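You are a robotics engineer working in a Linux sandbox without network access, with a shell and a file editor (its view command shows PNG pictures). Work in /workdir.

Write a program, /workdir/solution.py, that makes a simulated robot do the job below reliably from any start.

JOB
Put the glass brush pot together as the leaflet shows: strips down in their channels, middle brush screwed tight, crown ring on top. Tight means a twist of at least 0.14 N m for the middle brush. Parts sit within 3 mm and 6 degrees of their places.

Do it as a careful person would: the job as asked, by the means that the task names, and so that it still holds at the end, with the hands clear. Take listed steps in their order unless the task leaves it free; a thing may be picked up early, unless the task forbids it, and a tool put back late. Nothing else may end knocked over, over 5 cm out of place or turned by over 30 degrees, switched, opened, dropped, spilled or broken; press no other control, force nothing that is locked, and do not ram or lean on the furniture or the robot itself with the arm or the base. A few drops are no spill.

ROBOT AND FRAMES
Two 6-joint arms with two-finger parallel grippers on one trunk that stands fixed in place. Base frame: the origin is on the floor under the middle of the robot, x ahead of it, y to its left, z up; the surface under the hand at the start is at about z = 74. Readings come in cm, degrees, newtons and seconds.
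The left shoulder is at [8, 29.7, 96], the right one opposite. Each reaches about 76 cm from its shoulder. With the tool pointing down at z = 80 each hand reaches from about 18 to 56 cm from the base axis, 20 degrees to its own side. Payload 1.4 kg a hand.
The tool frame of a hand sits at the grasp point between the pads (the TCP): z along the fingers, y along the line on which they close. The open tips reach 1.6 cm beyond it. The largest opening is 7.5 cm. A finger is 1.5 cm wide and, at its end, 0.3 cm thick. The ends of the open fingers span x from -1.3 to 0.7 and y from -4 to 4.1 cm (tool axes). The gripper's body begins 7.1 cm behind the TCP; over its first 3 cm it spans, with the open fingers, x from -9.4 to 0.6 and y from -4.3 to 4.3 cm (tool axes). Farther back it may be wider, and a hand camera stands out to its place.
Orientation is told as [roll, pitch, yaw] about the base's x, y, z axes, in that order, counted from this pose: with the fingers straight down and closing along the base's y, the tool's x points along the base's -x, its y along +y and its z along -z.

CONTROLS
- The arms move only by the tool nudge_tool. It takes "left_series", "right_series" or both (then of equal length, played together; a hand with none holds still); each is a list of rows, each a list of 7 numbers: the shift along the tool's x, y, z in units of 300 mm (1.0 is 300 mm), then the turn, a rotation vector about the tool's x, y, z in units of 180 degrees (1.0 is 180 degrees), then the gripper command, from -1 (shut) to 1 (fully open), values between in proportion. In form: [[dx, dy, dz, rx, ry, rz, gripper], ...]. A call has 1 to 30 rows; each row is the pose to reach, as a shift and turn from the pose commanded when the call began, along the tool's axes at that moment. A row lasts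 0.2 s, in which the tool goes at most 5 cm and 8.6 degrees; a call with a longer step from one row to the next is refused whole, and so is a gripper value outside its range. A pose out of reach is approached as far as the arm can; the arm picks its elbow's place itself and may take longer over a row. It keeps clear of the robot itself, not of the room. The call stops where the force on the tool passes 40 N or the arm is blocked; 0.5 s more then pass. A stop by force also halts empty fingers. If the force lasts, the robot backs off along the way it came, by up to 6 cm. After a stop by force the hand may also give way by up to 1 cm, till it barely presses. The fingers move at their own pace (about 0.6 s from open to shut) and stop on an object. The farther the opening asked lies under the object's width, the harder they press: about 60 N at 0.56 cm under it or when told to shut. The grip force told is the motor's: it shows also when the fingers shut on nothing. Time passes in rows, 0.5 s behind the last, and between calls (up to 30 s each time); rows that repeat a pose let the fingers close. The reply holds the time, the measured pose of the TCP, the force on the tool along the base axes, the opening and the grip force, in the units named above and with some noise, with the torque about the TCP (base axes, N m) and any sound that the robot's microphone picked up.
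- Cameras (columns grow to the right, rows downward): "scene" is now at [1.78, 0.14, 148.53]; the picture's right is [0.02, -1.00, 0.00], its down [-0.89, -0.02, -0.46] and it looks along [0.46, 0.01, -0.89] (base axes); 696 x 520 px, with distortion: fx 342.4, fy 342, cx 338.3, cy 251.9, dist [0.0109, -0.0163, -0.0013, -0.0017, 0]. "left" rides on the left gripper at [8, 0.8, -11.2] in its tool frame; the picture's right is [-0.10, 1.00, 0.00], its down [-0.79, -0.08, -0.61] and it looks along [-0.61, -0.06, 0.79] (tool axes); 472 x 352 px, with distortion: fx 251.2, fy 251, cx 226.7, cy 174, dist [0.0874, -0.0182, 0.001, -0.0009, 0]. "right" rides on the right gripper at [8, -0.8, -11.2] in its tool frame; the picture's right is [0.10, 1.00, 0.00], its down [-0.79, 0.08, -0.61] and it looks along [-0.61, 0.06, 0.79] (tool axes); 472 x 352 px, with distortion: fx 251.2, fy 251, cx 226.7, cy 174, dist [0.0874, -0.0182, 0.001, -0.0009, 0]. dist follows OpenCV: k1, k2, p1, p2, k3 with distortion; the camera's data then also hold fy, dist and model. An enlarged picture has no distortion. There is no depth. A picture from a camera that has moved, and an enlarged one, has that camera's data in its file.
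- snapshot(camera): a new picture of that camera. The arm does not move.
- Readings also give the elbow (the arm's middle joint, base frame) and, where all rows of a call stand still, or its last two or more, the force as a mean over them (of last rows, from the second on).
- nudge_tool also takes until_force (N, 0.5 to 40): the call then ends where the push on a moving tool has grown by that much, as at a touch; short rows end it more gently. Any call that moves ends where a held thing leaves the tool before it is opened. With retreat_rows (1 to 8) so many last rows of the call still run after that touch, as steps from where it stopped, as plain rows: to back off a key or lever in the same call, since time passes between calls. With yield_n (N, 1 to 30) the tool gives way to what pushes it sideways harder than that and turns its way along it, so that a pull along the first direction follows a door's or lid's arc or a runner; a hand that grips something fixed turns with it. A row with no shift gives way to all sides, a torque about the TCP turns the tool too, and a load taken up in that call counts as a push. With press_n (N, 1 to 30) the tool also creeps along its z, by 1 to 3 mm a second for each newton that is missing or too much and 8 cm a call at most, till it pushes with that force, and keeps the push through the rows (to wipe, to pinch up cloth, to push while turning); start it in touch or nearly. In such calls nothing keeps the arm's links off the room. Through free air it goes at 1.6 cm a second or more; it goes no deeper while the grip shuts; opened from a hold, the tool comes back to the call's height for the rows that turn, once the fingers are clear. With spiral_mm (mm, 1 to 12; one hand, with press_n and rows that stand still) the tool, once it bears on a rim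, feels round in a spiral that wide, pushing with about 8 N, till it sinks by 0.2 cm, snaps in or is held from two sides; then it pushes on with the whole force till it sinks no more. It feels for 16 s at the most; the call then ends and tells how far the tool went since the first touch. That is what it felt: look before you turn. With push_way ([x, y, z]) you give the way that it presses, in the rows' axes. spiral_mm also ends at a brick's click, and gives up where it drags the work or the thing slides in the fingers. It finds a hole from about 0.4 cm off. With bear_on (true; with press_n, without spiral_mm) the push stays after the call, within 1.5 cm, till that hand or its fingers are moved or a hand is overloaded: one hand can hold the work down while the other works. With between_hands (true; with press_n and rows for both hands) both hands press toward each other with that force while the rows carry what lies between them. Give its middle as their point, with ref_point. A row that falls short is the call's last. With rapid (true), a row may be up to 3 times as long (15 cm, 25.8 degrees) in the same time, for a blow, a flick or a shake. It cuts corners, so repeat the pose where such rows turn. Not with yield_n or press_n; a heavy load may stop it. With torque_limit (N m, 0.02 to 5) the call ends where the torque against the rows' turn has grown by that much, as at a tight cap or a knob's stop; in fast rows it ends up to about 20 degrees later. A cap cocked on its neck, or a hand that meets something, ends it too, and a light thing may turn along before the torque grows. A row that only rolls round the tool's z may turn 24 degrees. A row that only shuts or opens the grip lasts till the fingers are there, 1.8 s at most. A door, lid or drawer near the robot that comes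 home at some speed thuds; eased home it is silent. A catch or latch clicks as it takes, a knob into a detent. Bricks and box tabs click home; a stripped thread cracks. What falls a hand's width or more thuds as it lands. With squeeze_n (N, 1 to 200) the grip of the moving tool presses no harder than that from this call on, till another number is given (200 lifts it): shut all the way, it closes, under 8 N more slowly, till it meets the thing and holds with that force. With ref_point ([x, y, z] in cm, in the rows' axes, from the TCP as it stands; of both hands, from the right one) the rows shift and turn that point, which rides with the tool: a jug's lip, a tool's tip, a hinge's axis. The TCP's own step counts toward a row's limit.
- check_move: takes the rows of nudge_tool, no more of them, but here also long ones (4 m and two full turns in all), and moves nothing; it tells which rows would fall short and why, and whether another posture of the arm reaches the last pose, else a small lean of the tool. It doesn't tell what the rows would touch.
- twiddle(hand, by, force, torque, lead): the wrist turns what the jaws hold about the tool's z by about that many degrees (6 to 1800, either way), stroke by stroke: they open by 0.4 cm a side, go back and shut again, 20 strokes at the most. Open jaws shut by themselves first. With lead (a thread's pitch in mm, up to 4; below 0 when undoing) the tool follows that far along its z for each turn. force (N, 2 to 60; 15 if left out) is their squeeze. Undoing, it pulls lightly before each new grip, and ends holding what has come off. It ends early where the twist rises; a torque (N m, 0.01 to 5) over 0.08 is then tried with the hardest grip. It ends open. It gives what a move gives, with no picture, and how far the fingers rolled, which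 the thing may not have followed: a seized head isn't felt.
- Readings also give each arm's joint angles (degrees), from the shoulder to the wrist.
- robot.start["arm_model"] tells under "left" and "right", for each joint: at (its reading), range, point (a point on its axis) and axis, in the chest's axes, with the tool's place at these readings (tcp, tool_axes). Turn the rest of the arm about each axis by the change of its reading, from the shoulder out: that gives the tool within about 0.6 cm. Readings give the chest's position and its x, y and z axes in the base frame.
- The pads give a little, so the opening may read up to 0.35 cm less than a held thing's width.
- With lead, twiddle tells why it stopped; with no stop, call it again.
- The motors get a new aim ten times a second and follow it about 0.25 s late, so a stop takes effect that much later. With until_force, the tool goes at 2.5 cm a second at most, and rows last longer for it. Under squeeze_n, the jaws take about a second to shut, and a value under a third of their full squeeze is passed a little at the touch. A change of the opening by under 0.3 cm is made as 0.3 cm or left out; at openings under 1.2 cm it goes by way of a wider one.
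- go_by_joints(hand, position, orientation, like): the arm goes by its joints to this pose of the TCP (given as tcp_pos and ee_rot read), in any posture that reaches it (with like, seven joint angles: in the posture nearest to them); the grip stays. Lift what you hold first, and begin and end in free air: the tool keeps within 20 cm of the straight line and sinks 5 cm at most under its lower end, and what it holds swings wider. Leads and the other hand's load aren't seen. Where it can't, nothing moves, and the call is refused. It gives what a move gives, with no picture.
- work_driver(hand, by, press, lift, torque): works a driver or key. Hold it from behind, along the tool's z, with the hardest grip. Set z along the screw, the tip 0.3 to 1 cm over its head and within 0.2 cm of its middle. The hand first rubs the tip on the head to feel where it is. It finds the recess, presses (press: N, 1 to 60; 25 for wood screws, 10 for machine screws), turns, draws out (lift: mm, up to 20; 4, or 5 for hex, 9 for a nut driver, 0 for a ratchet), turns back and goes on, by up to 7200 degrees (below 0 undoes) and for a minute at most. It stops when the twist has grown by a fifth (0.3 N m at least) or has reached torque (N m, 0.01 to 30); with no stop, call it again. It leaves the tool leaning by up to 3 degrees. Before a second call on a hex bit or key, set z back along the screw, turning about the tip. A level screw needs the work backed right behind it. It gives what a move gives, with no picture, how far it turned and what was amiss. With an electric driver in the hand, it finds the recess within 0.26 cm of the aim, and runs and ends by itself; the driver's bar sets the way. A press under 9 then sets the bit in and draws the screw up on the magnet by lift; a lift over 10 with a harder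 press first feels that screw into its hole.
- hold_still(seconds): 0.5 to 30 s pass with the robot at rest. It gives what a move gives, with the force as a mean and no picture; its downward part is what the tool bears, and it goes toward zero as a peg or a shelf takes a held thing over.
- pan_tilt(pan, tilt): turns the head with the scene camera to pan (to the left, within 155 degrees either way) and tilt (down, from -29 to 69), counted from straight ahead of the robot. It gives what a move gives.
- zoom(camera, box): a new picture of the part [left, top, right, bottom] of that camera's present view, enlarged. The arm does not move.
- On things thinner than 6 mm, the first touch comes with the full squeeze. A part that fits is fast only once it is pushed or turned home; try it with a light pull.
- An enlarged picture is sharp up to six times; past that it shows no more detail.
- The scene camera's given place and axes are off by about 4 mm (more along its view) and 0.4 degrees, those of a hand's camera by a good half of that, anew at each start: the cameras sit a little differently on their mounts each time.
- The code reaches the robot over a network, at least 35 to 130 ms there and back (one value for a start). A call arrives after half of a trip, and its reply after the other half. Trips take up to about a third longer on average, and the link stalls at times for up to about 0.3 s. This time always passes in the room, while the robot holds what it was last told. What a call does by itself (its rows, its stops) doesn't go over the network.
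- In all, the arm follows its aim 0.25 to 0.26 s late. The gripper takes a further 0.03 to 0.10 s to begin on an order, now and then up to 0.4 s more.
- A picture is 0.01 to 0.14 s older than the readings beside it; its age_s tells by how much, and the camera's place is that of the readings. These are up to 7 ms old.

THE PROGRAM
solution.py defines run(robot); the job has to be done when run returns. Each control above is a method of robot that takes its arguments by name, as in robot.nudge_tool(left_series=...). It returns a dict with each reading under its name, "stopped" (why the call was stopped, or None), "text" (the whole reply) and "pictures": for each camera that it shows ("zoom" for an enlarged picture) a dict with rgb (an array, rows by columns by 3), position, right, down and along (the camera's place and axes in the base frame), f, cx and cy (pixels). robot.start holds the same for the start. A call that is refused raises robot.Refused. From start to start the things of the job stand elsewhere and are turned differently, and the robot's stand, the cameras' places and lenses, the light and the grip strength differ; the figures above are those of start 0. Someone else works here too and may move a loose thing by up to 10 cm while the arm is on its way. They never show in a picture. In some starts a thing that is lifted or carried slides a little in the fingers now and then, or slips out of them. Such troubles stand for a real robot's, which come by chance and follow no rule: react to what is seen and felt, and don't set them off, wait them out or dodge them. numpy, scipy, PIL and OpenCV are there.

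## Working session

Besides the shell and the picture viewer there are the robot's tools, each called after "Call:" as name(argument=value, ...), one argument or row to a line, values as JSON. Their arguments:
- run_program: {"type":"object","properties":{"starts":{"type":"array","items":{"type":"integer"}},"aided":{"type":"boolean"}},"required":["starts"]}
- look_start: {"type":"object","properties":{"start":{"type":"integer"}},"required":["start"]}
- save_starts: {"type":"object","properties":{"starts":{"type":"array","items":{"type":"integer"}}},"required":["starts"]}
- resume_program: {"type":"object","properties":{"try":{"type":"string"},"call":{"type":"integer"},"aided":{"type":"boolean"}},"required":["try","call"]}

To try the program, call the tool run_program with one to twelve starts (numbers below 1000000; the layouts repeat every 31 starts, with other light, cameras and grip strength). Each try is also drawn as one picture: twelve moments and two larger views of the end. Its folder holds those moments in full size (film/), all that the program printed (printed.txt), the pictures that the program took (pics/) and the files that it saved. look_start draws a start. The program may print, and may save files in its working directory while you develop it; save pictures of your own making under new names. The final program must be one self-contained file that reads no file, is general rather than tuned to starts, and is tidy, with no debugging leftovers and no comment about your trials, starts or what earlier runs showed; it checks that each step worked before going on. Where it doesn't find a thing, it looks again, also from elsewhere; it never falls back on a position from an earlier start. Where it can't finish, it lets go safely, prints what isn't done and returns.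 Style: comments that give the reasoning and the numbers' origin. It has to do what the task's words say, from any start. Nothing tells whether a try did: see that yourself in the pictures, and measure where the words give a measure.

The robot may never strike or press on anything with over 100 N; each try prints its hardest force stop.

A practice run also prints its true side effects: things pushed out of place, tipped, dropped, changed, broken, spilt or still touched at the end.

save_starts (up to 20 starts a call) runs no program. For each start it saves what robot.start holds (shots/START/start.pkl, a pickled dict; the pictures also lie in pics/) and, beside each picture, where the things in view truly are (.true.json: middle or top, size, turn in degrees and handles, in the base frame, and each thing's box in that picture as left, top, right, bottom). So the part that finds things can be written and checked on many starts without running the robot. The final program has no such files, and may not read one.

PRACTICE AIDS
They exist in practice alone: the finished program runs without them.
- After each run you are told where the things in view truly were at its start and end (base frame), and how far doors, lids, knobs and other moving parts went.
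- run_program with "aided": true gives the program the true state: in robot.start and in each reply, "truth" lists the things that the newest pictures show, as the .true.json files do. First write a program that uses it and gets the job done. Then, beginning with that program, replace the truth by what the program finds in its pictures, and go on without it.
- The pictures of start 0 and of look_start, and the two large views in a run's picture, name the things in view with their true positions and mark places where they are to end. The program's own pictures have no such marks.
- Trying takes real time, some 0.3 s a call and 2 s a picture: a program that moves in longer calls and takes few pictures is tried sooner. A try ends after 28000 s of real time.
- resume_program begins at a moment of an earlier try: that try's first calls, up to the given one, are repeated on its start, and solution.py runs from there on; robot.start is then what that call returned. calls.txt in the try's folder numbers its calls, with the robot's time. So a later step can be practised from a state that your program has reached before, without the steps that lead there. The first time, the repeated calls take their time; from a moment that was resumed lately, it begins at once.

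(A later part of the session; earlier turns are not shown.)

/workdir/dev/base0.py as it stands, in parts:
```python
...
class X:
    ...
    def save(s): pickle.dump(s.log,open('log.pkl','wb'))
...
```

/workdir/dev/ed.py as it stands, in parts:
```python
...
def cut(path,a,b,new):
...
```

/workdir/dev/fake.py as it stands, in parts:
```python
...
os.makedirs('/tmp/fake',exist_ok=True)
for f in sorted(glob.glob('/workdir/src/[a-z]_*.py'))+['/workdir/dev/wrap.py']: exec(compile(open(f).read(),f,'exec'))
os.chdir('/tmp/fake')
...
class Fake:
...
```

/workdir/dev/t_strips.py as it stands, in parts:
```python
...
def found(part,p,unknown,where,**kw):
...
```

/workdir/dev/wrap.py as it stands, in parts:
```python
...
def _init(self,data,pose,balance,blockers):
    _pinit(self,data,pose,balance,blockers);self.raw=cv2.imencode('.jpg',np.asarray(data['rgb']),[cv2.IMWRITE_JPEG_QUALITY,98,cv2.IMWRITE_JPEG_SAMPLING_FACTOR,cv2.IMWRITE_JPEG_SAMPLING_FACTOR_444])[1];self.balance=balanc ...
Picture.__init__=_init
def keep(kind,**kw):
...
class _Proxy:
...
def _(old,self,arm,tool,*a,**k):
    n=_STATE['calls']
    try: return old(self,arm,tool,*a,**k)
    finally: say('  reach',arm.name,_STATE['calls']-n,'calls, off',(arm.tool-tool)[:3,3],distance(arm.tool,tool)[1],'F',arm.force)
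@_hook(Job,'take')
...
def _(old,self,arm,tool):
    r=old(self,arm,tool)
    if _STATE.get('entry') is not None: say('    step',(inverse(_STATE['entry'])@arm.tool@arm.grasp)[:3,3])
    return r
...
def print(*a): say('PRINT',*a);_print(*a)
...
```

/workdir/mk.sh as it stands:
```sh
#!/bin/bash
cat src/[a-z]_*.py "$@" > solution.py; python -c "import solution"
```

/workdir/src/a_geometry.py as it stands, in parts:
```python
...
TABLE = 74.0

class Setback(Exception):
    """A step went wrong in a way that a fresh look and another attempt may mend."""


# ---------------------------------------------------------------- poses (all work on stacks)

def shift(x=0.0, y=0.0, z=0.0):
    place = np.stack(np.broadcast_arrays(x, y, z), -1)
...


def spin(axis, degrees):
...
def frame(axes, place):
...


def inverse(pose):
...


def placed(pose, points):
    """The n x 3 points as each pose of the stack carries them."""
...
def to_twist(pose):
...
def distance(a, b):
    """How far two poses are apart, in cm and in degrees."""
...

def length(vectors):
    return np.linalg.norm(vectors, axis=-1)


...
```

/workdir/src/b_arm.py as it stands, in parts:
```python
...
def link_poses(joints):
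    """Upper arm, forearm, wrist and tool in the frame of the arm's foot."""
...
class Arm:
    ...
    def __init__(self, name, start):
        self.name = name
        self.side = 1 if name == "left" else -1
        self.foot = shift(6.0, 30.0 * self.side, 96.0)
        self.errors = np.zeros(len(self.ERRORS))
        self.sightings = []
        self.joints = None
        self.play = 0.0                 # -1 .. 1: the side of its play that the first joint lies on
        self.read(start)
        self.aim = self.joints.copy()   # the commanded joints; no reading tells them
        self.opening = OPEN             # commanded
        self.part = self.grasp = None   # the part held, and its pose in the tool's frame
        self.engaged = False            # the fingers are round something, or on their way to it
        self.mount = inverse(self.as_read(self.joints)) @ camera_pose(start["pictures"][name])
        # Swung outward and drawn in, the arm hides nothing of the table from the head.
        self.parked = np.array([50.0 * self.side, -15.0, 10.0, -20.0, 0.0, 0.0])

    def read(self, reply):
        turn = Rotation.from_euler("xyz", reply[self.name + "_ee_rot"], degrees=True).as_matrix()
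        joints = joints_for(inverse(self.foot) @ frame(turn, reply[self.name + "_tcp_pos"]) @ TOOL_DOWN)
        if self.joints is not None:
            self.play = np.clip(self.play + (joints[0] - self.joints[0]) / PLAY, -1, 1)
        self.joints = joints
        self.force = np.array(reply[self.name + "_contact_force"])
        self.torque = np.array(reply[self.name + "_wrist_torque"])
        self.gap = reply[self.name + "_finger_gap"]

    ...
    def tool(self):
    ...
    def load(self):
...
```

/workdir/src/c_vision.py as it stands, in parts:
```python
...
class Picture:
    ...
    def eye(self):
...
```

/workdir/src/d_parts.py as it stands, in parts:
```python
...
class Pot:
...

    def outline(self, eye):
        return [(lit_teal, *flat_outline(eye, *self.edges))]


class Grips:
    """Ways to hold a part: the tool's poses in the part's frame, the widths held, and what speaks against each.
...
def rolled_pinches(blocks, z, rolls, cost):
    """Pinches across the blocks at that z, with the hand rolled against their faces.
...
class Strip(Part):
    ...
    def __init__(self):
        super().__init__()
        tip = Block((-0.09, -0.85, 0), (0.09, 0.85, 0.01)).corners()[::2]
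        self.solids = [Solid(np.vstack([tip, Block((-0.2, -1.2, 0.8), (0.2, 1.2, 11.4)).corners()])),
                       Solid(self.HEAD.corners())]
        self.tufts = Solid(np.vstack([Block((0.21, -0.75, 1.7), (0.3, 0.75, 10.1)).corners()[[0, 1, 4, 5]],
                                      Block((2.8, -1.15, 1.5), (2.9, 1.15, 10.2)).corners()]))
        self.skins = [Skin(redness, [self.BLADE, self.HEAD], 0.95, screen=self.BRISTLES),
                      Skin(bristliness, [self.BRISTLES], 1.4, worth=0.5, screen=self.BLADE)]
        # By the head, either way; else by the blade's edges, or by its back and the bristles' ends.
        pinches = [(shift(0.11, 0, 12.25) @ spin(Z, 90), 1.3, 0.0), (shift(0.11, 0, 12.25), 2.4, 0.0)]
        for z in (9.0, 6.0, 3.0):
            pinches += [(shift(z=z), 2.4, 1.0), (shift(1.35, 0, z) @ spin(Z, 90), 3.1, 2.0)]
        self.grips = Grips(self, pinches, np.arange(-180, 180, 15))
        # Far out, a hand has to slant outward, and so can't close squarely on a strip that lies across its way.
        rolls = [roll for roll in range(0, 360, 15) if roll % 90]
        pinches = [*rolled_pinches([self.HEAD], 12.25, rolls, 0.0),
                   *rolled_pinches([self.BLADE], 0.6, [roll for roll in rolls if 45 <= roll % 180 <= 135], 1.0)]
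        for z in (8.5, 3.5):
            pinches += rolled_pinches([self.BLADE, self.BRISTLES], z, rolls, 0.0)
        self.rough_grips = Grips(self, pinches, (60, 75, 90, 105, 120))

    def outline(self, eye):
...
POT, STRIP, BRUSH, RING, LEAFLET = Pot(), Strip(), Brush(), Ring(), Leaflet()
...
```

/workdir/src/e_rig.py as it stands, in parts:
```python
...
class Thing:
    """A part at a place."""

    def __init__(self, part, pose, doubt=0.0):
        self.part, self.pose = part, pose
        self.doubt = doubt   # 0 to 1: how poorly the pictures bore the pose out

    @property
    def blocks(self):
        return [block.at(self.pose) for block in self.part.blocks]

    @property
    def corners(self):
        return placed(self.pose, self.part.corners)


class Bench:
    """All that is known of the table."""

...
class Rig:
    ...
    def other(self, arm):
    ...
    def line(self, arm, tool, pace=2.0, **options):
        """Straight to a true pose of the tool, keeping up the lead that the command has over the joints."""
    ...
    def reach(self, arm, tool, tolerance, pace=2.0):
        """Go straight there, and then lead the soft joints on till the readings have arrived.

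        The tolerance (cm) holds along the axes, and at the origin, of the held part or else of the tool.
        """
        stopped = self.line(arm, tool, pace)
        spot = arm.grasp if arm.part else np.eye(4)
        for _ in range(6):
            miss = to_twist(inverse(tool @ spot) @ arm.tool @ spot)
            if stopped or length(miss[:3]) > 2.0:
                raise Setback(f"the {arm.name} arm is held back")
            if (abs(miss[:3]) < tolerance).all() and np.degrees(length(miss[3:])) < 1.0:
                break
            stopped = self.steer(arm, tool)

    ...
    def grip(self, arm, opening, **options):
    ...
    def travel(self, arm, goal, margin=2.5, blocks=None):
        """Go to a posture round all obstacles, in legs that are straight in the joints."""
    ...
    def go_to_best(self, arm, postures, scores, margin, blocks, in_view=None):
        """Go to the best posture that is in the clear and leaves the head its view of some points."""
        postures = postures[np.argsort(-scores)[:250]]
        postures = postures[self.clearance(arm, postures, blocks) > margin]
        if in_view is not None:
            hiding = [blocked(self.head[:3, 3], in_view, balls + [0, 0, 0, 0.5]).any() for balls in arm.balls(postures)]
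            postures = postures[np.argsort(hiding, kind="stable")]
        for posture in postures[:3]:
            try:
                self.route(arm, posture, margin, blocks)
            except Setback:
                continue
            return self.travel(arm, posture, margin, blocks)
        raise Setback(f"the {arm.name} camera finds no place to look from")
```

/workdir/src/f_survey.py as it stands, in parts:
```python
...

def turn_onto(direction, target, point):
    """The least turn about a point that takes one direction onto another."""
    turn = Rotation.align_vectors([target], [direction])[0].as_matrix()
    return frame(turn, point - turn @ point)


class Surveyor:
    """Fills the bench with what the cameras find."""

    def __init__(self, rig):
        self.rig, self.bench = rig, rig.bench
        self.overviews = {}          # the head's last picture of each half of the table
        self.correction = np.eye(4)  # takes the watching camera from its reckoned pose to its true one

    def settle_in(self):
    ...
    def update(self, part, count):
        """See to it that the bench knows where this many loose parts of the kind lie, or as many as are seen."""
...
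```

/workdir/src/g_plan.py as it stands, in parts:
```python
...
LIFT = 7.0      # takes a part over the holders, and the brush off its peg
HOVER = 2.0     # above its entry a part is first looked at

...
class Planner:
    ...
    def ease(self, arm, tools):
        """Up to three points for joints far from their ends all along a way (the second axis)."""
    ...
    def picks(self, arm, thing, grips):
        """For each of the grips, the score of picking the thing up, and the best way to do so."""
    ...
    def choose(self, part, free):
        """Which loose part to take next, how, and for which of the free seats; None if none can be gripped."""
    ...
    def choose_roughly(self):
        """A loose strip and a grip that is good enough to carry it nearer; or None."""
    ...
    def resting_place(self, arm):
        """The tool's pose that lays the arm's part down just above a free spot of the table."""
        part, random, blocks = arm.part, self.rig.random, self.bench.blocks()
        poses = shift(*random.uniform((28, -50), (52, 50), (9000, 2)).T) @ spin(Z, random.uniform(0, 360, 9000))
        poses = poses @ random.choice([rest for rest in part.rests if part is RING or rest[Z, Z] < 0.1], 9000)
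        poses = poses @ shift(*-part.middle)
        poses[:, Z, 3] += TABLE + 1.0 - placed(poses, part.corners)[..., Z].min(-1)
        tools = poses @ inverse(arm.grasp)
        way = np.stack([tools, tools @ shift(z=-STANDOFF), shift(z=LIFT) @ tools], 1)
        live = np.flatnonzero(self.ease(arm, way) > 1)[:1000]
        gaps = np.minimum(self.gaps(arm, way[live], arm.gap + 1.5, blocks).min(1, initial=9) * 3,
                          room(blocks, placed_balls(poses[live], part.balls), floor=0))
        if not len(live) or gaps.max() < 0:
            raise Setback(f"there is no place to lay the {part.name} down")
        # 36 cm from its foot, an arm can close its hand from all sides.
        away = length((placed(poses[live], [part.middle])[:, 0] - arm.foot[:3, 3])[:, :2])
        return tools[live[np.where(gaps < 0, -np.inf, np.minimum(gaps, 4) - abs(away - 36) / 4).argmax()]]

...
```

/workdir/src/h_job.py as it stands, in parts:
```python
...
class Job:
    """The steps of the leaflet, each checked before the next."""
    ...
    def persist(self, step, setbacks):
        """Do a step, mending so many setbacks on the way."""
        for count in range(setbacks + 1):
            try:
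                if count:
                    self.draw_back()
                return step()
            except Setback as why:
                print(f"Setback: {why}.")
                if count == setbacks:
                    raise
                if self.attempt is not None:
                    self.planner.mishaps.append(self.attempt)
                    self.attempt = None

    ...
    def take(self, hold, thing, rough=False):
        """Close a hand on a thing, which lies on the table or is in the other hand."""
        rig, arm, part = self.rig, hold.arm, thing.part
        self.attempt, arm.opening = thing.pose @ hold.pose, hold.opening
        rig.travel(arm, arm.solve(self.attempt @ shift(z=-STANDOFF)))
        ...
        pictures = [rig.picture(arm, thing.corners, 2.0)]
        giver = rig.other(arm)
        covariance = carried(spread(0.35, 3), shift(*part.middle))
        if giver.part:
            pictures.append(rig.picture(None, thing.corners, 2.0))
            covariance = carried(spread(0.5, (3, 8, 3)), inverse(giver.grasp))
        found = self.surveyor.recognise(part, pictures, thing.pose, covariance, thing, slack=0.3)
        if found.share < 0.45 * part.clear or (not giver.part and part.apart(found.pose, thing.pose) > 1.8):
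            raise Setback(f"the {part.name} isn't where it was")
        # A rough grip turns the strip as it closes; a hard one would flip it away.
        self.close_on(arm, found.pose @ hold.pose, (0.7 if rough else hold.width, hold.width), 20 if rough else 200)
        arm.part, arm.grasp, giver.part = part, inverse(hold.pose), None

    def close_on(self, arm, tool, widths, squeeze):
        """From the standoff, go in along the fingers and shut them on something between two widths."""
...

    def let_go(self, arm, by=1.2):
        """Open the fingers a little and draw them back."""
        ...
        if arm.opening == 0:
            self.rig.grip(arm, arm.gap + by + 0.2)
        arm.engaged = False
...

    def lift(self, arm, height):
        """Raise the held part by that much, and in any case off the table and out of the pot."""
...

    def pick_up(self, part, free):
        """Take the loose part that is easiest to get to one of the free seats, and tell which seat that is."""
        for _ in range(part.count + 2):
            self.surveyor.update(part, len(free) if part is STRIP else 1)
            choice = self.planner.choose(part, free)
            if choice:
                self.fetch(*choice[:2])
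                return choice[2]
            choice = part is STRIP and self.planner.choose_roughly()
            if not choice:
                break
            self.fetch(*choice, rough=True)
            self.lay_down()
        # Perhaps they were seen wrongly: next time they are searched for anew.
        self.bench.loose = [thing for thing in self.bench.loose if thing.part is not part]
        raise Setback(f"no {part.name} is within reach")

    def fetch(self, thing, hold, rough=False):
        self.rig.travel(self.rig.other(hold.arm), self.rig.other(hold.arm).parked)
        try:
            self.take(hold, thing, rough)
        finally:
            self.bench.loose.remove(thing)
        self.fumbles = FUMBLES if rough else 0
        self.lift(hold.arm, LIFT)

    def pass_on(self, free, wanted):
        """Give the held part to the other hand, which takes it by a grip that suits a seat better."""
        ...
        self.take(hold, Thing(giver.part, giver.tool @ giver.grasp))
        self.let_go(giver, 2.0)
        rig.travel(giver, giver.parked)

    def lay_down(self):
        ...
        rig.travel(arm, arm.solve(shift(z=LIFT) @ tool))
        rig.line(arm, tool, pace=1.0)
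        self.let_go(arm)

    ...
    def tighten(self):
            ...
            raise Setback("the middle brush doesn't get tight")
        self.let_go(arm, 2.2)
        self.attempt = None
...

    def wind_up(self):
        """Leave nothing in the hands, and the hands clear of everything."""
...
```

```bash
cd /workdir; cat > dev/t_far.py <<'E'
from dev.t_pick import *
import builtins;P=builtins.print
job=Job(_Proxy(Fake()));b=job.bench;b.pot=Thing(POT,shift(45,-50,87));arm=job.rig.left
G=STRIP.rough_grips;P(len(G.poses),len(STRIP.grips.poses))
for name,roll in (('edge A',90),('edge B',270),('bristles down',0),('back',180)):
    P(name)
    for r in (60,63,66,69):
        row=[]
        for ang in (0,30,60,75,90,105,120,150,180):
            pose=shift(6+r,30,0)@spin(Z,ang)@spin(Y,90)@spin(Z,roll)@shift(*-STRIP.middle)
            pose=shift(z=TABLE-placed(pose,STRIP.corners)[:,2].min())@pose
            t=Thing(STRIP,pose);b.loose=[t]
            s0=job.planner.picks(arm,t,STRIP.grips)[0];s,h=job.planner.picks(arm,t,G);k=s.argmax()
            row.append('%2d/%2d %4.1f z%2.0f'%(np.isfinite(s0).sum(),np.isfinite(s).sum(),max(s.max(),-9),placed(h[k].pose,[(0,0,.9)])[0,2]))
        P('  ',r,' | '.join(row))
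E
./py dev/t_far.py; ./py dev/t_pick.py 017_start18
```

```text
017_start18 cloth [(array([75.53, 11.19, 74.  ]), array([101.82,  33.78,  76.  ]))] leaflet [ 78.29 -29.83  74.23] [ 0.09 -1.    0.  ]
  strip [68.06  3.13 75.16] z [-0.61 -0.79  0.01] x [-0.79  0.61 -0.09]
      all [(0, np.float64(-inf)), (0, np.float64(-inf))]
      nocloth [(0, np.float64(-inf)), (0, np.float64(-inf))]
      noleaflet [(0, np.float64(-inf)), (0, np.float64(-inf))]
      notray [(0, np.float64(-inf)), (0, np.float64(-inf))]
      none [(0, np.float64(-inf)), (0, np.float64(-inf))]Traceback (most recent call last):
  File "/workdir/dev/t_far.py", line 3, in <module>
    job=Job(_Proxy(Fake()));b=job.bench;b.pot=Thing(POT,shift(45,-50,87));arm=job.rig.left
            ^^^^^^
NameError: name '_Proxy' is not defined
```

```bash
cd /workdir; sed -i 's/^import builtins;P=builtins.print/from dev.fake import _Proxy\nimport builtins;P=builtins.print/' dev/t_far.py; ./py dev/t_far.py
```

```text
2540 614
edge A
   60 12/22  6.3 z 0 | 12/20  6.3 z 0 |  4/49  7.0 z 1 |  0/38  5.8 z 1 |  0/22  5.4 z 1 |  0/30  4.2 z 1 |  2/42  6.0 z13 | 12/14  6.1 z13 | 16/15  6.1 z13
   63  8/17  6.2 z 0 |  7/10  6.2 z 0 |  0/37  6.2 z 1 |  0/18  5.3 z 1 |  0/14  3.5 z 1 |  0/ 9  3.1 z12 |  0/27  5.3 z12 |  8/ 7  6.0 z13 | 12/11  6.0 z13
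   66  4/14  4.9 z 0 |  4/ 8  5.2 z 0 |  0/15  4.8 z 1 |  0/ 7  2.8 z 0 |  0/ 3  1.2 z 1 |  0/ 5  1.2 z12 |  0/ 7  2.3 z12 |  4/ 4  5.0 z13 |  8/ 8  4.6 z13
   69  2/ 0 -9.0 z12 |  0/ 3  3.9 z 0 |  0/11  3.8 z 1 |  0/ 3  1.1 z 1 |  0/ 1 -0.7 z 1 |  0/ 0 -9.0 z12 |  0/ 4  1.6 z12 |  2/ 1  1.1 z13 |  4/ 0 -9.0 z12
edge B
   60 12/22  6.3 z 0 | 12/25  7.0 z 1 |  4/60  6.9 z 1 |  0/88  6.4 z 1 |  0/48  5.8 z 1 |  0/74  5.7 z 1 |  4/51  6.2 z13 | 12/17  6.1 z13 | 16/15  6.1 z13
   63  8/17  6.2 z 0 |  6/16  6.2 z 0 |  0/49  6.6 z 1 |  0/39  5.7 z 1 |  0/43  5.6 z 0 |  0/30  5.6 z 1 |  0/37  5.6 z13 |  8/10  6.0 z13 | 12/11  6.0 z13
   66  4/14  4.9 z 0 |  3/11  5.8 z 0 |  0/28  5.9 z 1 |  0/32  5.0 z 1 |  0/24  3.8 z 0 |  0/21  3.9 z 1 |  0/15  4.8 z12 |  4/ 5  5.6 z13 |  8/ 8  4.6 z13
   69  2/ 0 -9.0 z12 |  0/ 5  4.5 z 0 |  0/16  4.5 z 1 |  0/ 8  1.6 z 1 |  0/ 8  1.4 z 1 |  0/ 4  1.0 z 1 |  0/ 8  2.1 z12 |  2/ 1  1.6 z13 |  4/ 0 -9.0 z12
bristles down
   60 12/34  6.8 z 1 | 12/63  6.7 z 1 |  8/164  6.7 z 1 |  0/239  6.6 z 1 |  0/245  6.6 z 1 |  0/252  6.6 z 1 |  9/189  6.5 z 1 | 12/79  6.5 z 1 | 14/46  6.2 z12
   63  8/34  6.4 z 1 |  6/48  6.7 z 1 |  0/148  6.6 z 1 |  0/202  6.6 z 1 |  0/227  6.5 z 1 |  0/211  6.5 z 1 |  0/166  6.5 z 1 |  8/57  6.2 z12 | 12/40  6.1 z12
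   66  4/18  4.6 z 1 |  2/28  6.6 z 1 |  0/116  6.5 z 1 |  0/162  6.5 z 1 |  0/165  6.5 z 1 |  0/174  6.4 z 1 |  0/128  6.4 z 1 |  4/32  5.3 z12 |  8/30  4.5 z12
   69  2/ 0 -9.0 z12 |  0/20  6.5 z 1 |  0/101  6.5 z 1 |  0/137  6.4 z 1 |  0/150  6.4 z 1 |  0/134  6.3 z 1 |  0/100  5.8 z 1 |  2/20  5.1 z12 |  4/ 0 -9.0 z12
back
   60  0/12  6.7 z 3 |  0/15  6.7 z 3 |  1/49  6.4 z 3 |  0/69  5.1 z 9 |  0/56  5.0 z 9 |  0/60  5.0 z 9 |  2/45  6.1 z 9 |  1/15  6.4 z 9 |  2/12  6.0 z 9
   63  0/12  5.2 z 3 |  0/11  6.1 z 3 |  0/38  5.5 z 4 |  0/37  5.0 z 3 |  0/43  4.3 z 8 |  0/37  4.9 z 9 |  0/33  5.1 z 8 |  1/ 8  5.4 z 9 |  1/ 2  3.0 z 9
   66  0/ 0 -9.0 z12 |  0/ 2  4.6 z 3 |  0/19  4.6 z 3 |  0/16  3.6 z 3 |  0/ 0 -9.0 z12 |  0/15  3.5 z 9 |  0/16  4.3 z 9 |  0/ 2  3.9 z 9 |  1/ 0 -9.0 z12
   69  0/ 0 -9.0 z12 |  0/ 1  1.6 z 3 |  0/ 8  3.7 z 4 |  0/ 0 -9.0 z12 |  0/ 0 -9.0 z12 |  0/ 0 -9.0 z12 |  0/ 5  3.3 z 8 |  0/ 0 -9.0 z12 |  0/ 0 -9.0 z12
```

```bash
cd /workdir; cat > dev/t_r.py <<'E'
import json,glob,numpy as np
for s in range(21):
    f=glob.glob(f'/workdir/shots/{s}/**/*scene*.true.json',recursive=True)
    if not f: print(s,'none');continue
    d=json.load(open(f[0]));d=d if isinstance(d,list) else d.get('things',d)
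    out=[]
    for t in d:
        if t['name'].startswith('pot strip') or ('strip' in t['name'] and 'tray' not in t['name']):
            c=t['centre'];r=np.hypot(c[0]-6,c[1]-30)
            if r>56: out.append('r%.0f (%.0f,%.0f,%.1f)'%(r,*c))
    print(s,out)
E
./py dev/t_r.py
```

```text
0 []
1 ['r62 (59,-2,75.8)']
2 ['r67 (70,10,75.8)', 'r65 (61,-6,75.7)']
3 []
4 []
5 ['r56 (62,25,75.8)']
6 ['r60 (65,42,75.1)']
7 ['r58 (63,42,76.4)']
8 []
9 ['r61 (67,30,75.9)', 'r68 (71,12,76.3)']
10 []
11 []
12 ['r56 (60,14,76.5)', 'r66 (72,37,75.6)']
13 []
14 ['r58 (63,21,76.3)']
15 ['r58 (63,43,75.1)']
16 ['r65 (71,34,75.1)', 'r58 (64,33,76.1)']
17 []
18 ['r61 (67,27,75.5)', 'r66 (66,3,75.1)']
19 []
20 []
```

```bash
cd /workdir; cp -r src src_bak2; cat > dev/e20.py <<'E'
from dev.ed import *
cut('d',"        rolls = [roll for roll in range(0, 360, 15) if roll % 90]","    def outline(self, eye):\n        return [(redness",'''        rolls = [roll for roll in np.arange(0, 360, 7.5) if roll % 90]
        pinches = [*rolled_pinches([self.HEAD], 12.25, rolls, 0.0),
                   *rolled_pinches([self.BLADE], 0.25, [roll for roll in rolls if 30 <= roll % 180 <= 150], 1.0)]
        for z in (8.5, 3.5):
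            pinches += rolled_pinches([self.BLADE, self.BRISTLES], z, rolls, 0.0)
        self.rough_grips = Grips(self, pinches, np.arange(45, 136, 15))

''')
E
cat dev/ed.py; ./py dev/e20.py; time ./py dev/t_far.py; ./py dev/t_pick.py 017_start18
```

```text
def sub(path,a,b):
    path=path if '/' in path else [f for f in __import__('glob').glob('/workdir/src/*.py') if f.split('/')[-1].startswith(path)][0]
    s=open(path).read(); assert s.count(a)==1,(path,s.count(a),a); open(path,'w').write(s.replace(a,b))
def cut(path,a,b,new):
    path=path if '/' in path else [f for f in __import__('glob').glob('/workdir/src/*.py') if f.split('/')[-1].startswith(path)][0]
    s=open(path).read(); assert s.count(a)==1,(path,s.count(a),a); i=s.index(a); j=len(s) if b is None else s.index(b,i+1); open(path,'w').write(s[:i]+new+s[j:])
7788 614
edge A
   60 12/136  7.5 z 0 | 12/116  7.5 z 0 |  4/145  7.0 z 0 |  0/101  5.8 z 0 |  0/72  5.4 z 0 |  0/72  5.5 z12 |  2/116  6.7 z12 | 12/81  7.3 z12 | 16/98  7.3 z12
   63  8/94  7.4 z 0 |  7/76  7.4 z 0 |  0/94  6.3 z 0 |  0/44  5.3 z 0 |  0/30  3.4 z 0 |  0/21  3.5 z 1 |  0/55  5.5 z12 |  8/55  7.1 z12 | 12/70  7.2 z12
   66  4/74  7.4 z 0 |  4/54  7.3 z 0 |  0/47  5.1 z 0 |  0/21  2.9 z-0 |  0/10  1.9 z 0 |  0/ 6  1.2 z12 |  0/19  4.8 z12 |  4/28  7.0 z12 |  8/50  7.0 z12
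   69  2/40  7.3 z 0 |  0/30  6.6 z 0 |  0/24  3.9 z 0 |  0/ 9  1.2 z-0 |  0/ 2  0.2 z 0 |  0/ 0 -9.0 z12 |  0/ 5  1.6 z12 |  2/15  6.1 z12 |  4/30  6.9 z12
edge B
   60 12/136  7.5 z 0 | 12/126  7.5 z 0 |  4/161  7.5 z 0 |  0/170  6.3 z 0 |  0/129  5.8 z 0 |  0/145  6.0 z12 |  4/133  7.3 z12 | 12/91  7.4 z12 | 16/98  7.3 z12
   63  8/94  7.4 z 0 |  6/87  7.4 z 0 |  0/118  6.7 z 0 |  0/99  5.7 z 0 |  0/84  5.5 z 0 |  0/77  5.5 z 0 |  0/83  6.3 z12 |  8/70  7.3 z12 | 12/70  7.2 z12
   66  4/74  7.4 z 0 |  3/59  7.4 z 0 |  0/72  6.0 z 0 |  0/54  5.0 z 0 |  0/43  3.8 z 0 |  0/35  3.8 z 0 |  0/38  5.2 z12 |  4/36  7.1 z12 |  8/50  7.0 z12
   69  2/40  7.3 z 0 |  0/37  7.3 z 0 |  0/43  4.8 z 0 |  0/23  2.7 z-0 |  0/15  1.5 z 0 |  0/10  1.6 z 1 |  0/17  4.2 z12 |  2/18  6.8 z12 |  4/30  6.9 z12
bristles down
   60 12/250  6.8 z 0 | 12/251  7.0 z 0 |  8/450  7.0 z 0 |  0/598  6.9 z 0 |  0/625  6.9 z 0 |  0/596  6.9 z 0 |  9/479  6.8 z 0 | 12/287  6.5 z 0 | 14/266  6.4 z 9
   63  8/178  6.7 z 0 |  6/199  7.0 z 0 |  0/388  6.9 z 0 |  0/503  6.9 z 0 |  0/505  6.8 z 0 |  0/499  6.8 z 0 |  0/403  6.8 z 0 |  8/221  6.3 z 9 | 12/212  6.3 z 9
   66  4/126  6.6 z 0 |  2/130  6.9 z 0 |  0/320  6.8 z 0 |  0/393  6.8 z 0 |  0/397  6.8 z 0 |  0/380  6.7 z 0 |  0/316  6.5 z 0 |  4/146  6.2 z12 |  8/164  6.2 z12
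   69  2/72  6.5 z 0 |  0/87  6.5 z 0 |  0/250  6.8 z 0 |  0/298  6.7 z 0 |  0/318  6.7 z 0 |  0/289  6.7 z 0 |  0/228  5.7 z 0 |  2/89  6.0 z12 |  4/98  6.1 z12
back
   60  0/80  7.0 z 8 |  0/82  7.0 z 8 |  1/130  6.6 z 8 |  0/147  6.2 z 4 |  0/136  5.4 z 3 |  0/135  6.1 z 8 |  2/119  6.5 z 9 |  1/77  6.7 z 9 |  2/82  6.7 z 9
   63  0/80  6.9 z 3 |  0/57  6.9 z 3 |  0/90  6.0 z 3 |  0/89  5.0 z 3 |  0/63  4.3 z 8 |  0/86  4.9 z 9 |  0/78  5.7 z 9 |  1/51  6.6 z 9 |  1/58  6.6 z 9
   66  0/26  6.8 z 3 |  0/32  6.6 z 3 |  0/50  5.1 z 4 |  0/31  3.6 z 3 |  0/16  0.2 z 8 |  0/30  3.5 z 9 |  0/41  4.8 z 9 |  0/24  6.3 z 9 |  1/26  6.4 z 9
   69  0/26  5.6 z 3 |  0/17  5.6 z 3 |  0/16  4.0 z 3 |  0/ 6 -0.7 z 3 |  0/ 0 -9.0 z12 |  0/ 5 -0.9 z 9 |  0/10  3.6 z 9 |  0/10  4.8 z 9 |  0/26  4.6 z 9
017_start18 cloth [(array([75.53, 11.19, 74.  ]), array([101.82,  33.78,  76.  ]))] leaflet [ 78.29 -29.83  74.23] [ 0.09 -1.    0.  ]
  strip [68.06  3.13 75.16] z [-0.61 -0.79  0.01] x [-0.79  0.61 -0.09]
      all [(1, np.float64(-0.7)), (0, np.float64(-inf))]
      nocloth [(1, np.float64(-0.7)), (0, np.float64(-inf))]
      noleaflet [(1, np.float64(-0.7)), (0, np.float64(-inf))]
      notray [(1, np.float64(0.3)), (0, np.float64(-inf))]
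      none [(1, np.float64(0.3)), (0, np.float64(-inf))]
  -> left roll 44.999999999999986 w 1.5556349186104041 open 2.355634918610404 [-0.12 -0.18  0.26] dir [ 0.74 -0.25 -0.62] q [-14.19  81.02 -48.5  -81.53  -4.2   77.36]
real	1m18.667s
user	1m2.059s
sys	0m16.401s
```

```bash
cd /workdir; ls shots/2 shots/2/pics; cat > dev/v_far.py <<'E'
from PIL import Image
import glob,sys
S=[2,9,12,16,18,1]
W=Image.new('RGB',(3*600,2*450))
for k,s in enumerate(S):
    f=glob.glob(f'/workdir/shots/{s}/pics/*scene.png')[0]
    im=Image.open(f).convert('RGB').crop((110,60,410,285)).resize((600,450),Image.LANCZOS);W.paste(im,((k%3)*600,(k//3)*450))
W.save('/workdir/view/a.png')
E
./py dev/v_far.py
```

```text
shots/2:
pics
start.pkl

shots/2/pics:
000_left.json
000_left.png
000_left.true.json
000_right.json
000_right.png
000_right.true.json
000_scene.json
000_scene.png
000_scene.true.json
```

View /workdir/view/a.png

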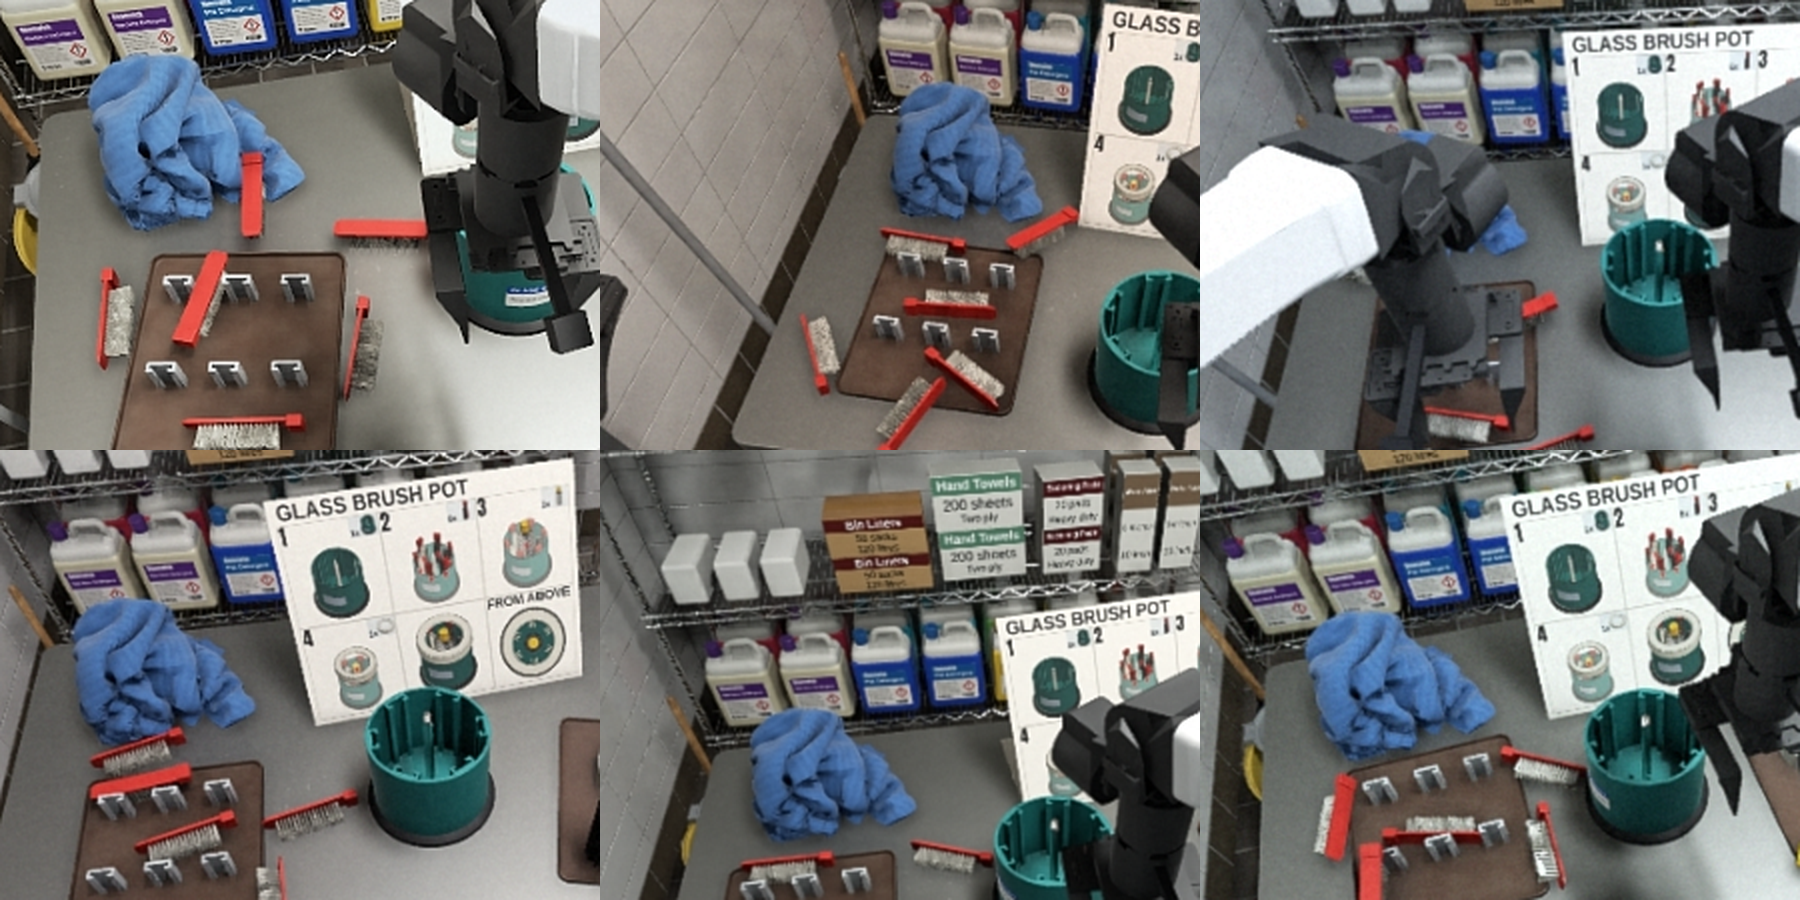

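```bash
cd /workdir; cat > dev/e21.py <<'E'
from dev.ed import *
sub('a','''class Setback(Exception):
    """A step went wrong in a way that a fresh look and another attempt may mend."""
''','''class Setback(Exception):
    """A step went wrong in a way that a fresh look and another attempt may mend."""


class Impasse(Exception):
    """More attempts would be of no use."""
''')
cut('f','def turn_onto','class Surveyor','')
sub('a','def length(vectors):','''def turn_onto(direction, target, point):
    """The least turn about a point that takes one direction onto another."""
    turn = Rotation.align_vectors([target], [direction])[0].as_matrix()
    return frame(turn, point - turn @ point)


def length(vectors):''')
cut('b','        # Swung outward and drawn in','    def read','''
    @property
    def parked(self):
        """Swung outward and drawn in, the arm hides nothing of the table from the head.

        With a part, which might slip, it stays well over the table and leaves only the pot in view.
        """
        swing, *rest = (6, 10, 5, -35, 0, 0) if self.part else (50, -15, 10, -20, 0, 0)
        return np.array([swing * self.side, *rest], float)

''')
sub('d','''    def outline(self, eye):
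        return [(redness''','''    def squared(self, grip, gap):
        """A rough grip once the fingers have rolled the strip flat to their pads; their gap tells which way."""
        axis = Y if 1.6 < gap < 2.5 else X
        spot, closing = placed(grip, [(0, 0, 1.0)])[0], grip[:3, Y]
        squared = turn_onto(closing, np.eye(3)[axis] * np.sign(closing[axis]), spot) @ grip
        squared[axis, 3] = 1.35 if gap > 2.5 else 0.0
        return squared

    def outline(self, eye):
        return [(redness''')
sub('e','''        for _ in range(6):
            miss = to_twist(inverse(tool @ spot) @ arm.tool @ spot)
            if stopped or length(miss[:3]) > 2.0:''','''        # Friction alone leaves less than these many cm after each step; more means that the hand has met something.
        for most in (2.0, 1.5, 0.9, 0.6, 0.5, 0.5):
            miss = to_twist(inverse(tool @ spot) @ arm.tool @ spot)
            if stopped or length(miss[:3]) > most:''')
sub('g','''        poses = shift(*random.uniform((28, -50), (52, 50), (9000, 2)).T)''','''        poses = shift(*random.uniform((31, -42), (54, 42), (9000, 2)).T)''')
sub('g','''        live = np.flatnonzero(self.ease(arm, way) > 1)[:1000]
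        gaps = np.minimum(self.gaps(arm, way[live], arm.gap + 1.5, blocks).min(1, initial=9) * 3,''','''        # The fingers are side by side, and open so wide that a part can't stay wedged between them.
        live = np.flatnonzero((self.ease(arm, way) > 1) & (abs(tools[:, Z, Y]) < 0.35))[:1000]
        gaps = np.minimum(self.gaps(arm, way[live], arm.gap + WIDE, blocks).min(1, initial=9) * 3,''')
sub('g','''HOVER = 2.0 ''','''WIDE = 4.0      # the fingers open this much more than its width to leave a part on the table
HOVER = 2.0 ''')
sub('h','''                if count == setbacks:
                    raise
''','''                if count == setbacks:
                    raise Impasse from why
''')
sub('h','''        # A rough grip turns the strip as it closes; a hard one would flip it away.
        self.close_on(arm, found.pose @ hold.pose, (0.7 if rough else hold.width, hold.width), 20 if rough else 200)
        arm.part, arm.grasp, giver.part = part, inverse(hold.pose), None
''','''        if giver.part:
            giver.grasp = inverse(giver.tool) @ found.pose
        # A rough grip turns the strip as it closes, onto any of its widths; a hard one would flip it away.
        widths, squeeze = ((0.7, 3.1), 20) if rough else ((hold.width, hold.width), 200)
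        self.close_on(arm, found.pose @ hold.pose, widths, squeeze)
        arm.part, giver.part = part, None
        arm.grasp = inverse(part.squared(hold.pose, arm.gap) if rough else hold.pose)
''')
cut('h','    def pick_up','    def pass_on','''    def pick_up(self, part, free):
        """Take the loose part that is easiest to get to one of the free seats; tell which seat, if one is meant."""
        for _ in range(3):
            self.surveyor.update(part, len(free) if part is STRIP else 1)
            choice = self.planner.choose(part, free)
            if choice:
                self.fetch(*choice[:2])
                return choice[2]
            choice = part is STRIP and self.planner.choose_roughly()
            if choice:
                self.fetch(*choice, rough=True)
                return None
            # Perhaps they were seen wrongly: they are searched for anew.
            self.bench.loose = [thing for thing in self.bench.loose if thing.part is not part]
        print(f"No {part.name} is to be found within reach.")
        raise Impasse

    def fetch(self, thing, hold, rough=False):
        self.rig.travel(self.rig.other(hold.arm), self.rig.other(hold.arm).parked)
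        try:
            self.take(hold, thing, rough)
        finally:
            self.bench.loose.remove(thing)
        self.fumbles = 0
        self.lift(hold.arm, LIFT)

''')
sub('h','''        rig.line(arm, tool, pace=1.0)
        self.let_go(arm)''','''        rig.line(arm, tool, pace=1.0)
        self.let_go(arm, WIDE)''')
sub('h','''    def let_go(self, arm, by=1.2):''','''    def let_go(self, arm, by=1.4):''')
sub('h','''arm.gap + by + 0.2)''','''arm.gap + by)''')
sub('h','self.let_go(giver, 2.0)','self.let_go(giver, 2.2)')
sub('h','self.let_go(arm, 2.2)','self.let_go(arm, 2.4)')
sub('h','''    except Setback:
        job.wind_up()''','''    except Impasse:
        job.wind_up()''')
sub('dev/wrap.py','''    r=old(self,arm,tool)
    if _STATE''','''    spot=arm.grasp if arm.part else np.eye(4);_STATE.setdefault('miss',[]).append(round(float(distance(tool@spot,arm.tool@spot)[0]),2))
    r=old(self,arm,tool)
    if _STATE''')
sub('dev/wrap.py',"""    n=_STATE['calls']
    try: return""","""    n=_STATE['calls'];_STATE['miss']=[]
    try: return""")
sub('dev/wrap.py',"""'F',arm.force)""","""'F',arm.force,'misses',_STATE['miss'])""")
E
./py dev/e21.py; ./mk.sh dev/wrap.py; cat > dev/t_misses.py <<'E'
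from dev.lib import *
import glob
# misses of steering sequences from old logs: step size/0.7
import collections
S=collections.defaultdict(list)
for r in sorted(glob.glob('/workdir/runs/01[67]_*')):
    k=0
    for e in log(r.split('/')[-1]):
        if e['kind']!='send': k=0;continue
        if len(e['path'])==1 and abs(e['path'][0]-e['aim0']).max()>1e-6:
            m=distance(link_poses(e['q0'])[3],link_poses(e['q0']+(e['path'][0]-e['aim0'])/.7)[3])[0]
            S[e['held'],k].append(m);k+=1
        else: k=0
for k in sorted(S): print(k,len(S[k]),np.percentile(S[k],[50,90,99]),np.sort(S[k])[-4:])
E
./py dev/t_misses.py
```

```text
(False, 0) 143 [0.29 0.48 1.27] [0.62 0.63 1.73 1.77]
(False, 1) 40 [0.26 0.4  1.73] [0.43 0.5  1.65 1.79]
(False, 2) 14 [0.29 1.25 1.7 ] [0.4  0.49 1.58 1.71]
(False, 3) 6 [0.4  1.57 1.64] [0.34 0.45 1.48 1.65]
(False, 4) 5 [0.44 1.56 1.6 ] [0.33 0.44 1.51 1.6 ]
(False, 5) 5 [0.42 1.55 1.6 ] [0.33 0.42 1.46 1.6 ]
(True, 0) 146 [0.36 0.43 0.55] [0.52 0.54 0.56 0.58]
(True, 1) 111 [0.27 0.42 0.46] [0.45 0.45 0.46 0.52]
(True, 2) 90 [0.28 0.41 0.43] [0.42 0.42 0.42 0.46]
(True, 3) 60 [0.4  0.41 0.43] [0.41 0.42 0.42 0.44]
(True, 4) 37 [0.26 0.41 0.42] [0.41 0.42 0.42 0.42]
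(True, 5) 18 [0.17 0.41 0.42] [0.41 0.41 0.41 0.42]
(True, 6) 5 [0.4  0.41 0.41] [0.4  0.4  0.41 0.41]
(True, 7) 3 [0.41 0.41 0.41] [0.4  0.41 0.41]
```

```bash
cd /workdir; cat > dev/e22.py <<'E'
from dev.ed import *
sub('e','''        # Friction alone leaves less than these many cm after each step; more means that the hand has met something.
        for most in (2.0, 1.5, 0.9, 0.6, 0.5, 0.5):''','''        # Friction leaves some millimetres, and sag up to a centimetre; a hand that stays farther off has met something.
        for most in (2.0, 1.0, 0.7, 0.7, 0.7, 0.7):''')
E
./py dev/e22.py; for s in 0 6 16; do echo == $s; grep -E -A7 "ROUGH" runs/017_start$s/trace.txt | cut -c1-170; grep PRINT runs/017_start$s/trace.txt; done; grep -c ENTERED runs/017*/trace.txt; grep -c MISSED runs/017*/trace.txt
```

```text
== 0
[314 t475 r1306 c130] TAKE ROUGH roll 150 left STRIP [60.9  27.25 75.61] w1.4 z0.5 lean105 open 3.77 q [ -7.  51.  -8. -63.   6.  72.]
[316 t478 r1311 c130]   recog STRIP [-0.19  0.1   0.16] [ 0.7 -0.6 -0.5] share 0.98 [122.] like 28.88 sd [0.12 0.19 0.16]
[317 t480 r1314 c130]   reach left 1 calls, off [ 0.18 -0.06 -0.06] 0.40 F [-1.3  0.1  1.6]
[318 t481 r1315 c130]   reach left 1 calls, off [-0.01  0.    0.04] 0.22 F [-2.7  0.4  0.5]
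[319 t484 r1326 c130]   gap 0.32
[321 t486 r1333 c130] LAY DOWN
[330 t502 r1368 c137] located STRIP [36.83 47.5  74.99] z [0.24 0.97 0.  ] x [ 0.97 -0.24 -0.08] share 0.94 like 21.50
[330 t502 r1368 c137] TAKE  left STRIP [36.69 47.71 75.15] w1.3 z12.2 lean75 open 3.70 q [ 42.  61. -22. -25.  -4.  27.]
[159 t236 r664 c75] PRINT Setback: the way is out of reach.
[332 t507 r1375 c138] PRINT Setback: the strip isn't where it was.
[526 t844 r2059 c201] PRINT The brush pot is put together.
== 6
[298 t512 r1430 c148] TAKE ROUGH roll 30 left STRIP [65.53 42.43 75.19] w1.0 z0.8 lean75 open 3.41 q [ 18.  65. -27. -71.   6.  79.]
[300 t515 r1436 c149]   recog STRIP [ 0.36 -0.3  -0.31] [-1.6 -0.8  0.6] share 1.00 [41.] like 7.39 sd [0.16 0.27 0.24]
[301 t517 r1439 c149]   reach left 1 calls, off [ 0.09 -0.09  0.04] 0.34 F [-2.1 -0.9  0.6]
[308 t524 r1452 c149]   reach left 7 calls, off [0.82 0.18 1.2 ] 2.26 F [-5.4 -2.   9.3]
[309 t526 r1455 c149] PRINT Setback: the fingers closed to 0.0 cm on something 1.0 cm wide.
[313 t532 r1466 c149]   pot now [-0. -0. -0.] [-0.  0.  0.] share 0.83 tried 271.00
[314 t532 r1470 c152] SEATS strip [5] 0.76/25/-0.08 1.00/30/-0.12 0.94/31/-0.11 0.89/31/-0.00 1.00/31/-0.12 0.00/0/0.00
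[319 t541 r1491 c157] located STRIP [65.63 41.41 75.06] z [-0.08 -1.    0.01] x [-0.99  0.08 -0.09] share 0.99 like 20.04
[319 t541 r1492 c157] TAKE ROUGH roll 15 left STRIP [65.77 41.56 75.17] w1.6 z12.3 lean60 open 3.95 q [  1.  74. -50. -43.  26.  84.]
[321 t548 r1502 c158]   recog STRIP [ 0.21 -0.23 -0.19] [-1.  -0.6  0.2] share 1.00 [83.] like 7.46 sd [0.03 0.06 0.12]
[324 t552 r1507 c158]   reach left 3 calls, off [-0.07  0.15 -0.31] 0.27 F [ 3.2  0.  -0.2]
[326 t554 r1511 c158]   reach left 2 calls, off [ 0.07 -0.02  0.12] 0.22 F [-4.3  0.5  0.4]
[327 t557 r1514 c158]   gap 1.25
[329 t559 r1519 c158] LAY DOWN
[338 t578 r1562 c165] located STRIP [36.8  48.12 74.78] z [-0.96  0.29  0.01] x [ 0.28  0.95 -0.11] share 0.97 like 25.07
[338 t578 r1562 c165] TAKE  left STRIP [36.49 48.21 75.18] w3.1 z6.1 lean90 open 5.50 q [ 26.  46.   3. -41.  -5. -44.]
[254 t416 r1215 c131] PRINT Setback: no free way for the left arm.
[309 t526 r1455 c149] PRINT Setback: the fingers closed to 0.0 cm on something 1.0 cm wide.
[519 t916 r2250 c211] PRINT The brush pot is put together.
== 16
[253 t376 r1063 c103] TAKE ROUGH roll -30 left STRIP [64.65 32.47 75.77] w1.4 z0.7 lean105 open 2.77 q [  20.   59.   12. -132.  -26.   78.]
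[255 t378 r1070 c103]   recog STRIP [ 0.06 -0.06 -0.28] [ 0.4 -0.  -0.3] share 0.68 [46.] like 0.81 sd [0.18 0.34 0.08]
[257 t381 r1073 c103]   reach left 2 calls, off [ 0.11 -0.18 -0.06] 0.45 F [-1.1  0.3  0.9]
[258 t383 r1075 c103]   reach left 1 calls, off [-0.08  0.07  0.11] 0.30 F [-1.1 -0.3  1.3]
[259 t385 r1079 c103]   gap 0.31
[261 t387 r1085 c104] LAY DOWN
[271 t406 r1123 c111] located STRIP [33.65  7.26 74.81] z [-0.73 -0.68 -0.  ] x [-0.68  0.73 -0.08] share 0.95 like 21.01
[271 t406 r1123 c111] TAKE  left STRIP [33.43  7.16 75.14] w3.1 z2.9 lean90 open 5.50 q [ -42.   31.   29.  -67.   -1. -100.]
--
[320 t483 r1304 c128] TAKE ROUGH roll -150 left STRIP [71.52 34.2  75.18] w1.0 z0.3 lean120 open 3.41 q [ 13.  69. -33. -73. -29. -92.]
[322 t487 r1311 c128]   recog STRIP [ 0.38 -0.15 -0.03] [-1.  -0.1  0.1] share 0.92 [73.] like 14.18 sd [0.08 0.16 0.22]
[324 t489 r1315 c128]   reach left 2 calls, off [ 0.09  0.08 -0.07] 0.56 F [ 4.4  2.1 -0.6]
[326 t492 r1320 c128]   reach left 2 calls, off [-0.   -0.14  0.05] 0.10 F [-11.7  -3.5   2. ]
[327 t494 r1336 c128]   gap 0.31
[329 t496 r1347 c128] LAY DOWN
[339 t516 r1390 c135] located STRIP [36.51 48.19 74.91] z [0.21 0.98 0.01] x [ 0.97 -0.21 -0.09] share 0.92 like 27.74
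[339 t516 r1391 c136] TAKE  left STRIP [36.32 48.47 75.26] w3.1 z5.9 lean90 open 5.50 q [ 34.  41.  12. -51.   4.  39.]
[541 t866 r2102 c186] PRINT The brush pot is put together.
runs/017_start0/trace.txt:8
runs/017_start1/trace.txt:5
runs/017_start12/trace.txt:5
runs/017_start16/trace.txt:8
runs/017_start18/trace.txt:3
runs/017_start2/trace.txt:5
runs/017_start5/trace.txt:5
runs/017_start6/trace.txt:8
runs/017_start0/trace.txt:0
runs/017_start1/trace.txt:1
runs/017_start12/trace.txt:0
runs/017_start16/trace.txt:0
runs/017_start18/trace.txt:2
runs/017_start2/trace.txt:0
runs/017_start5/trace.txt:0
runs/017_start6/trace.txt:0
```

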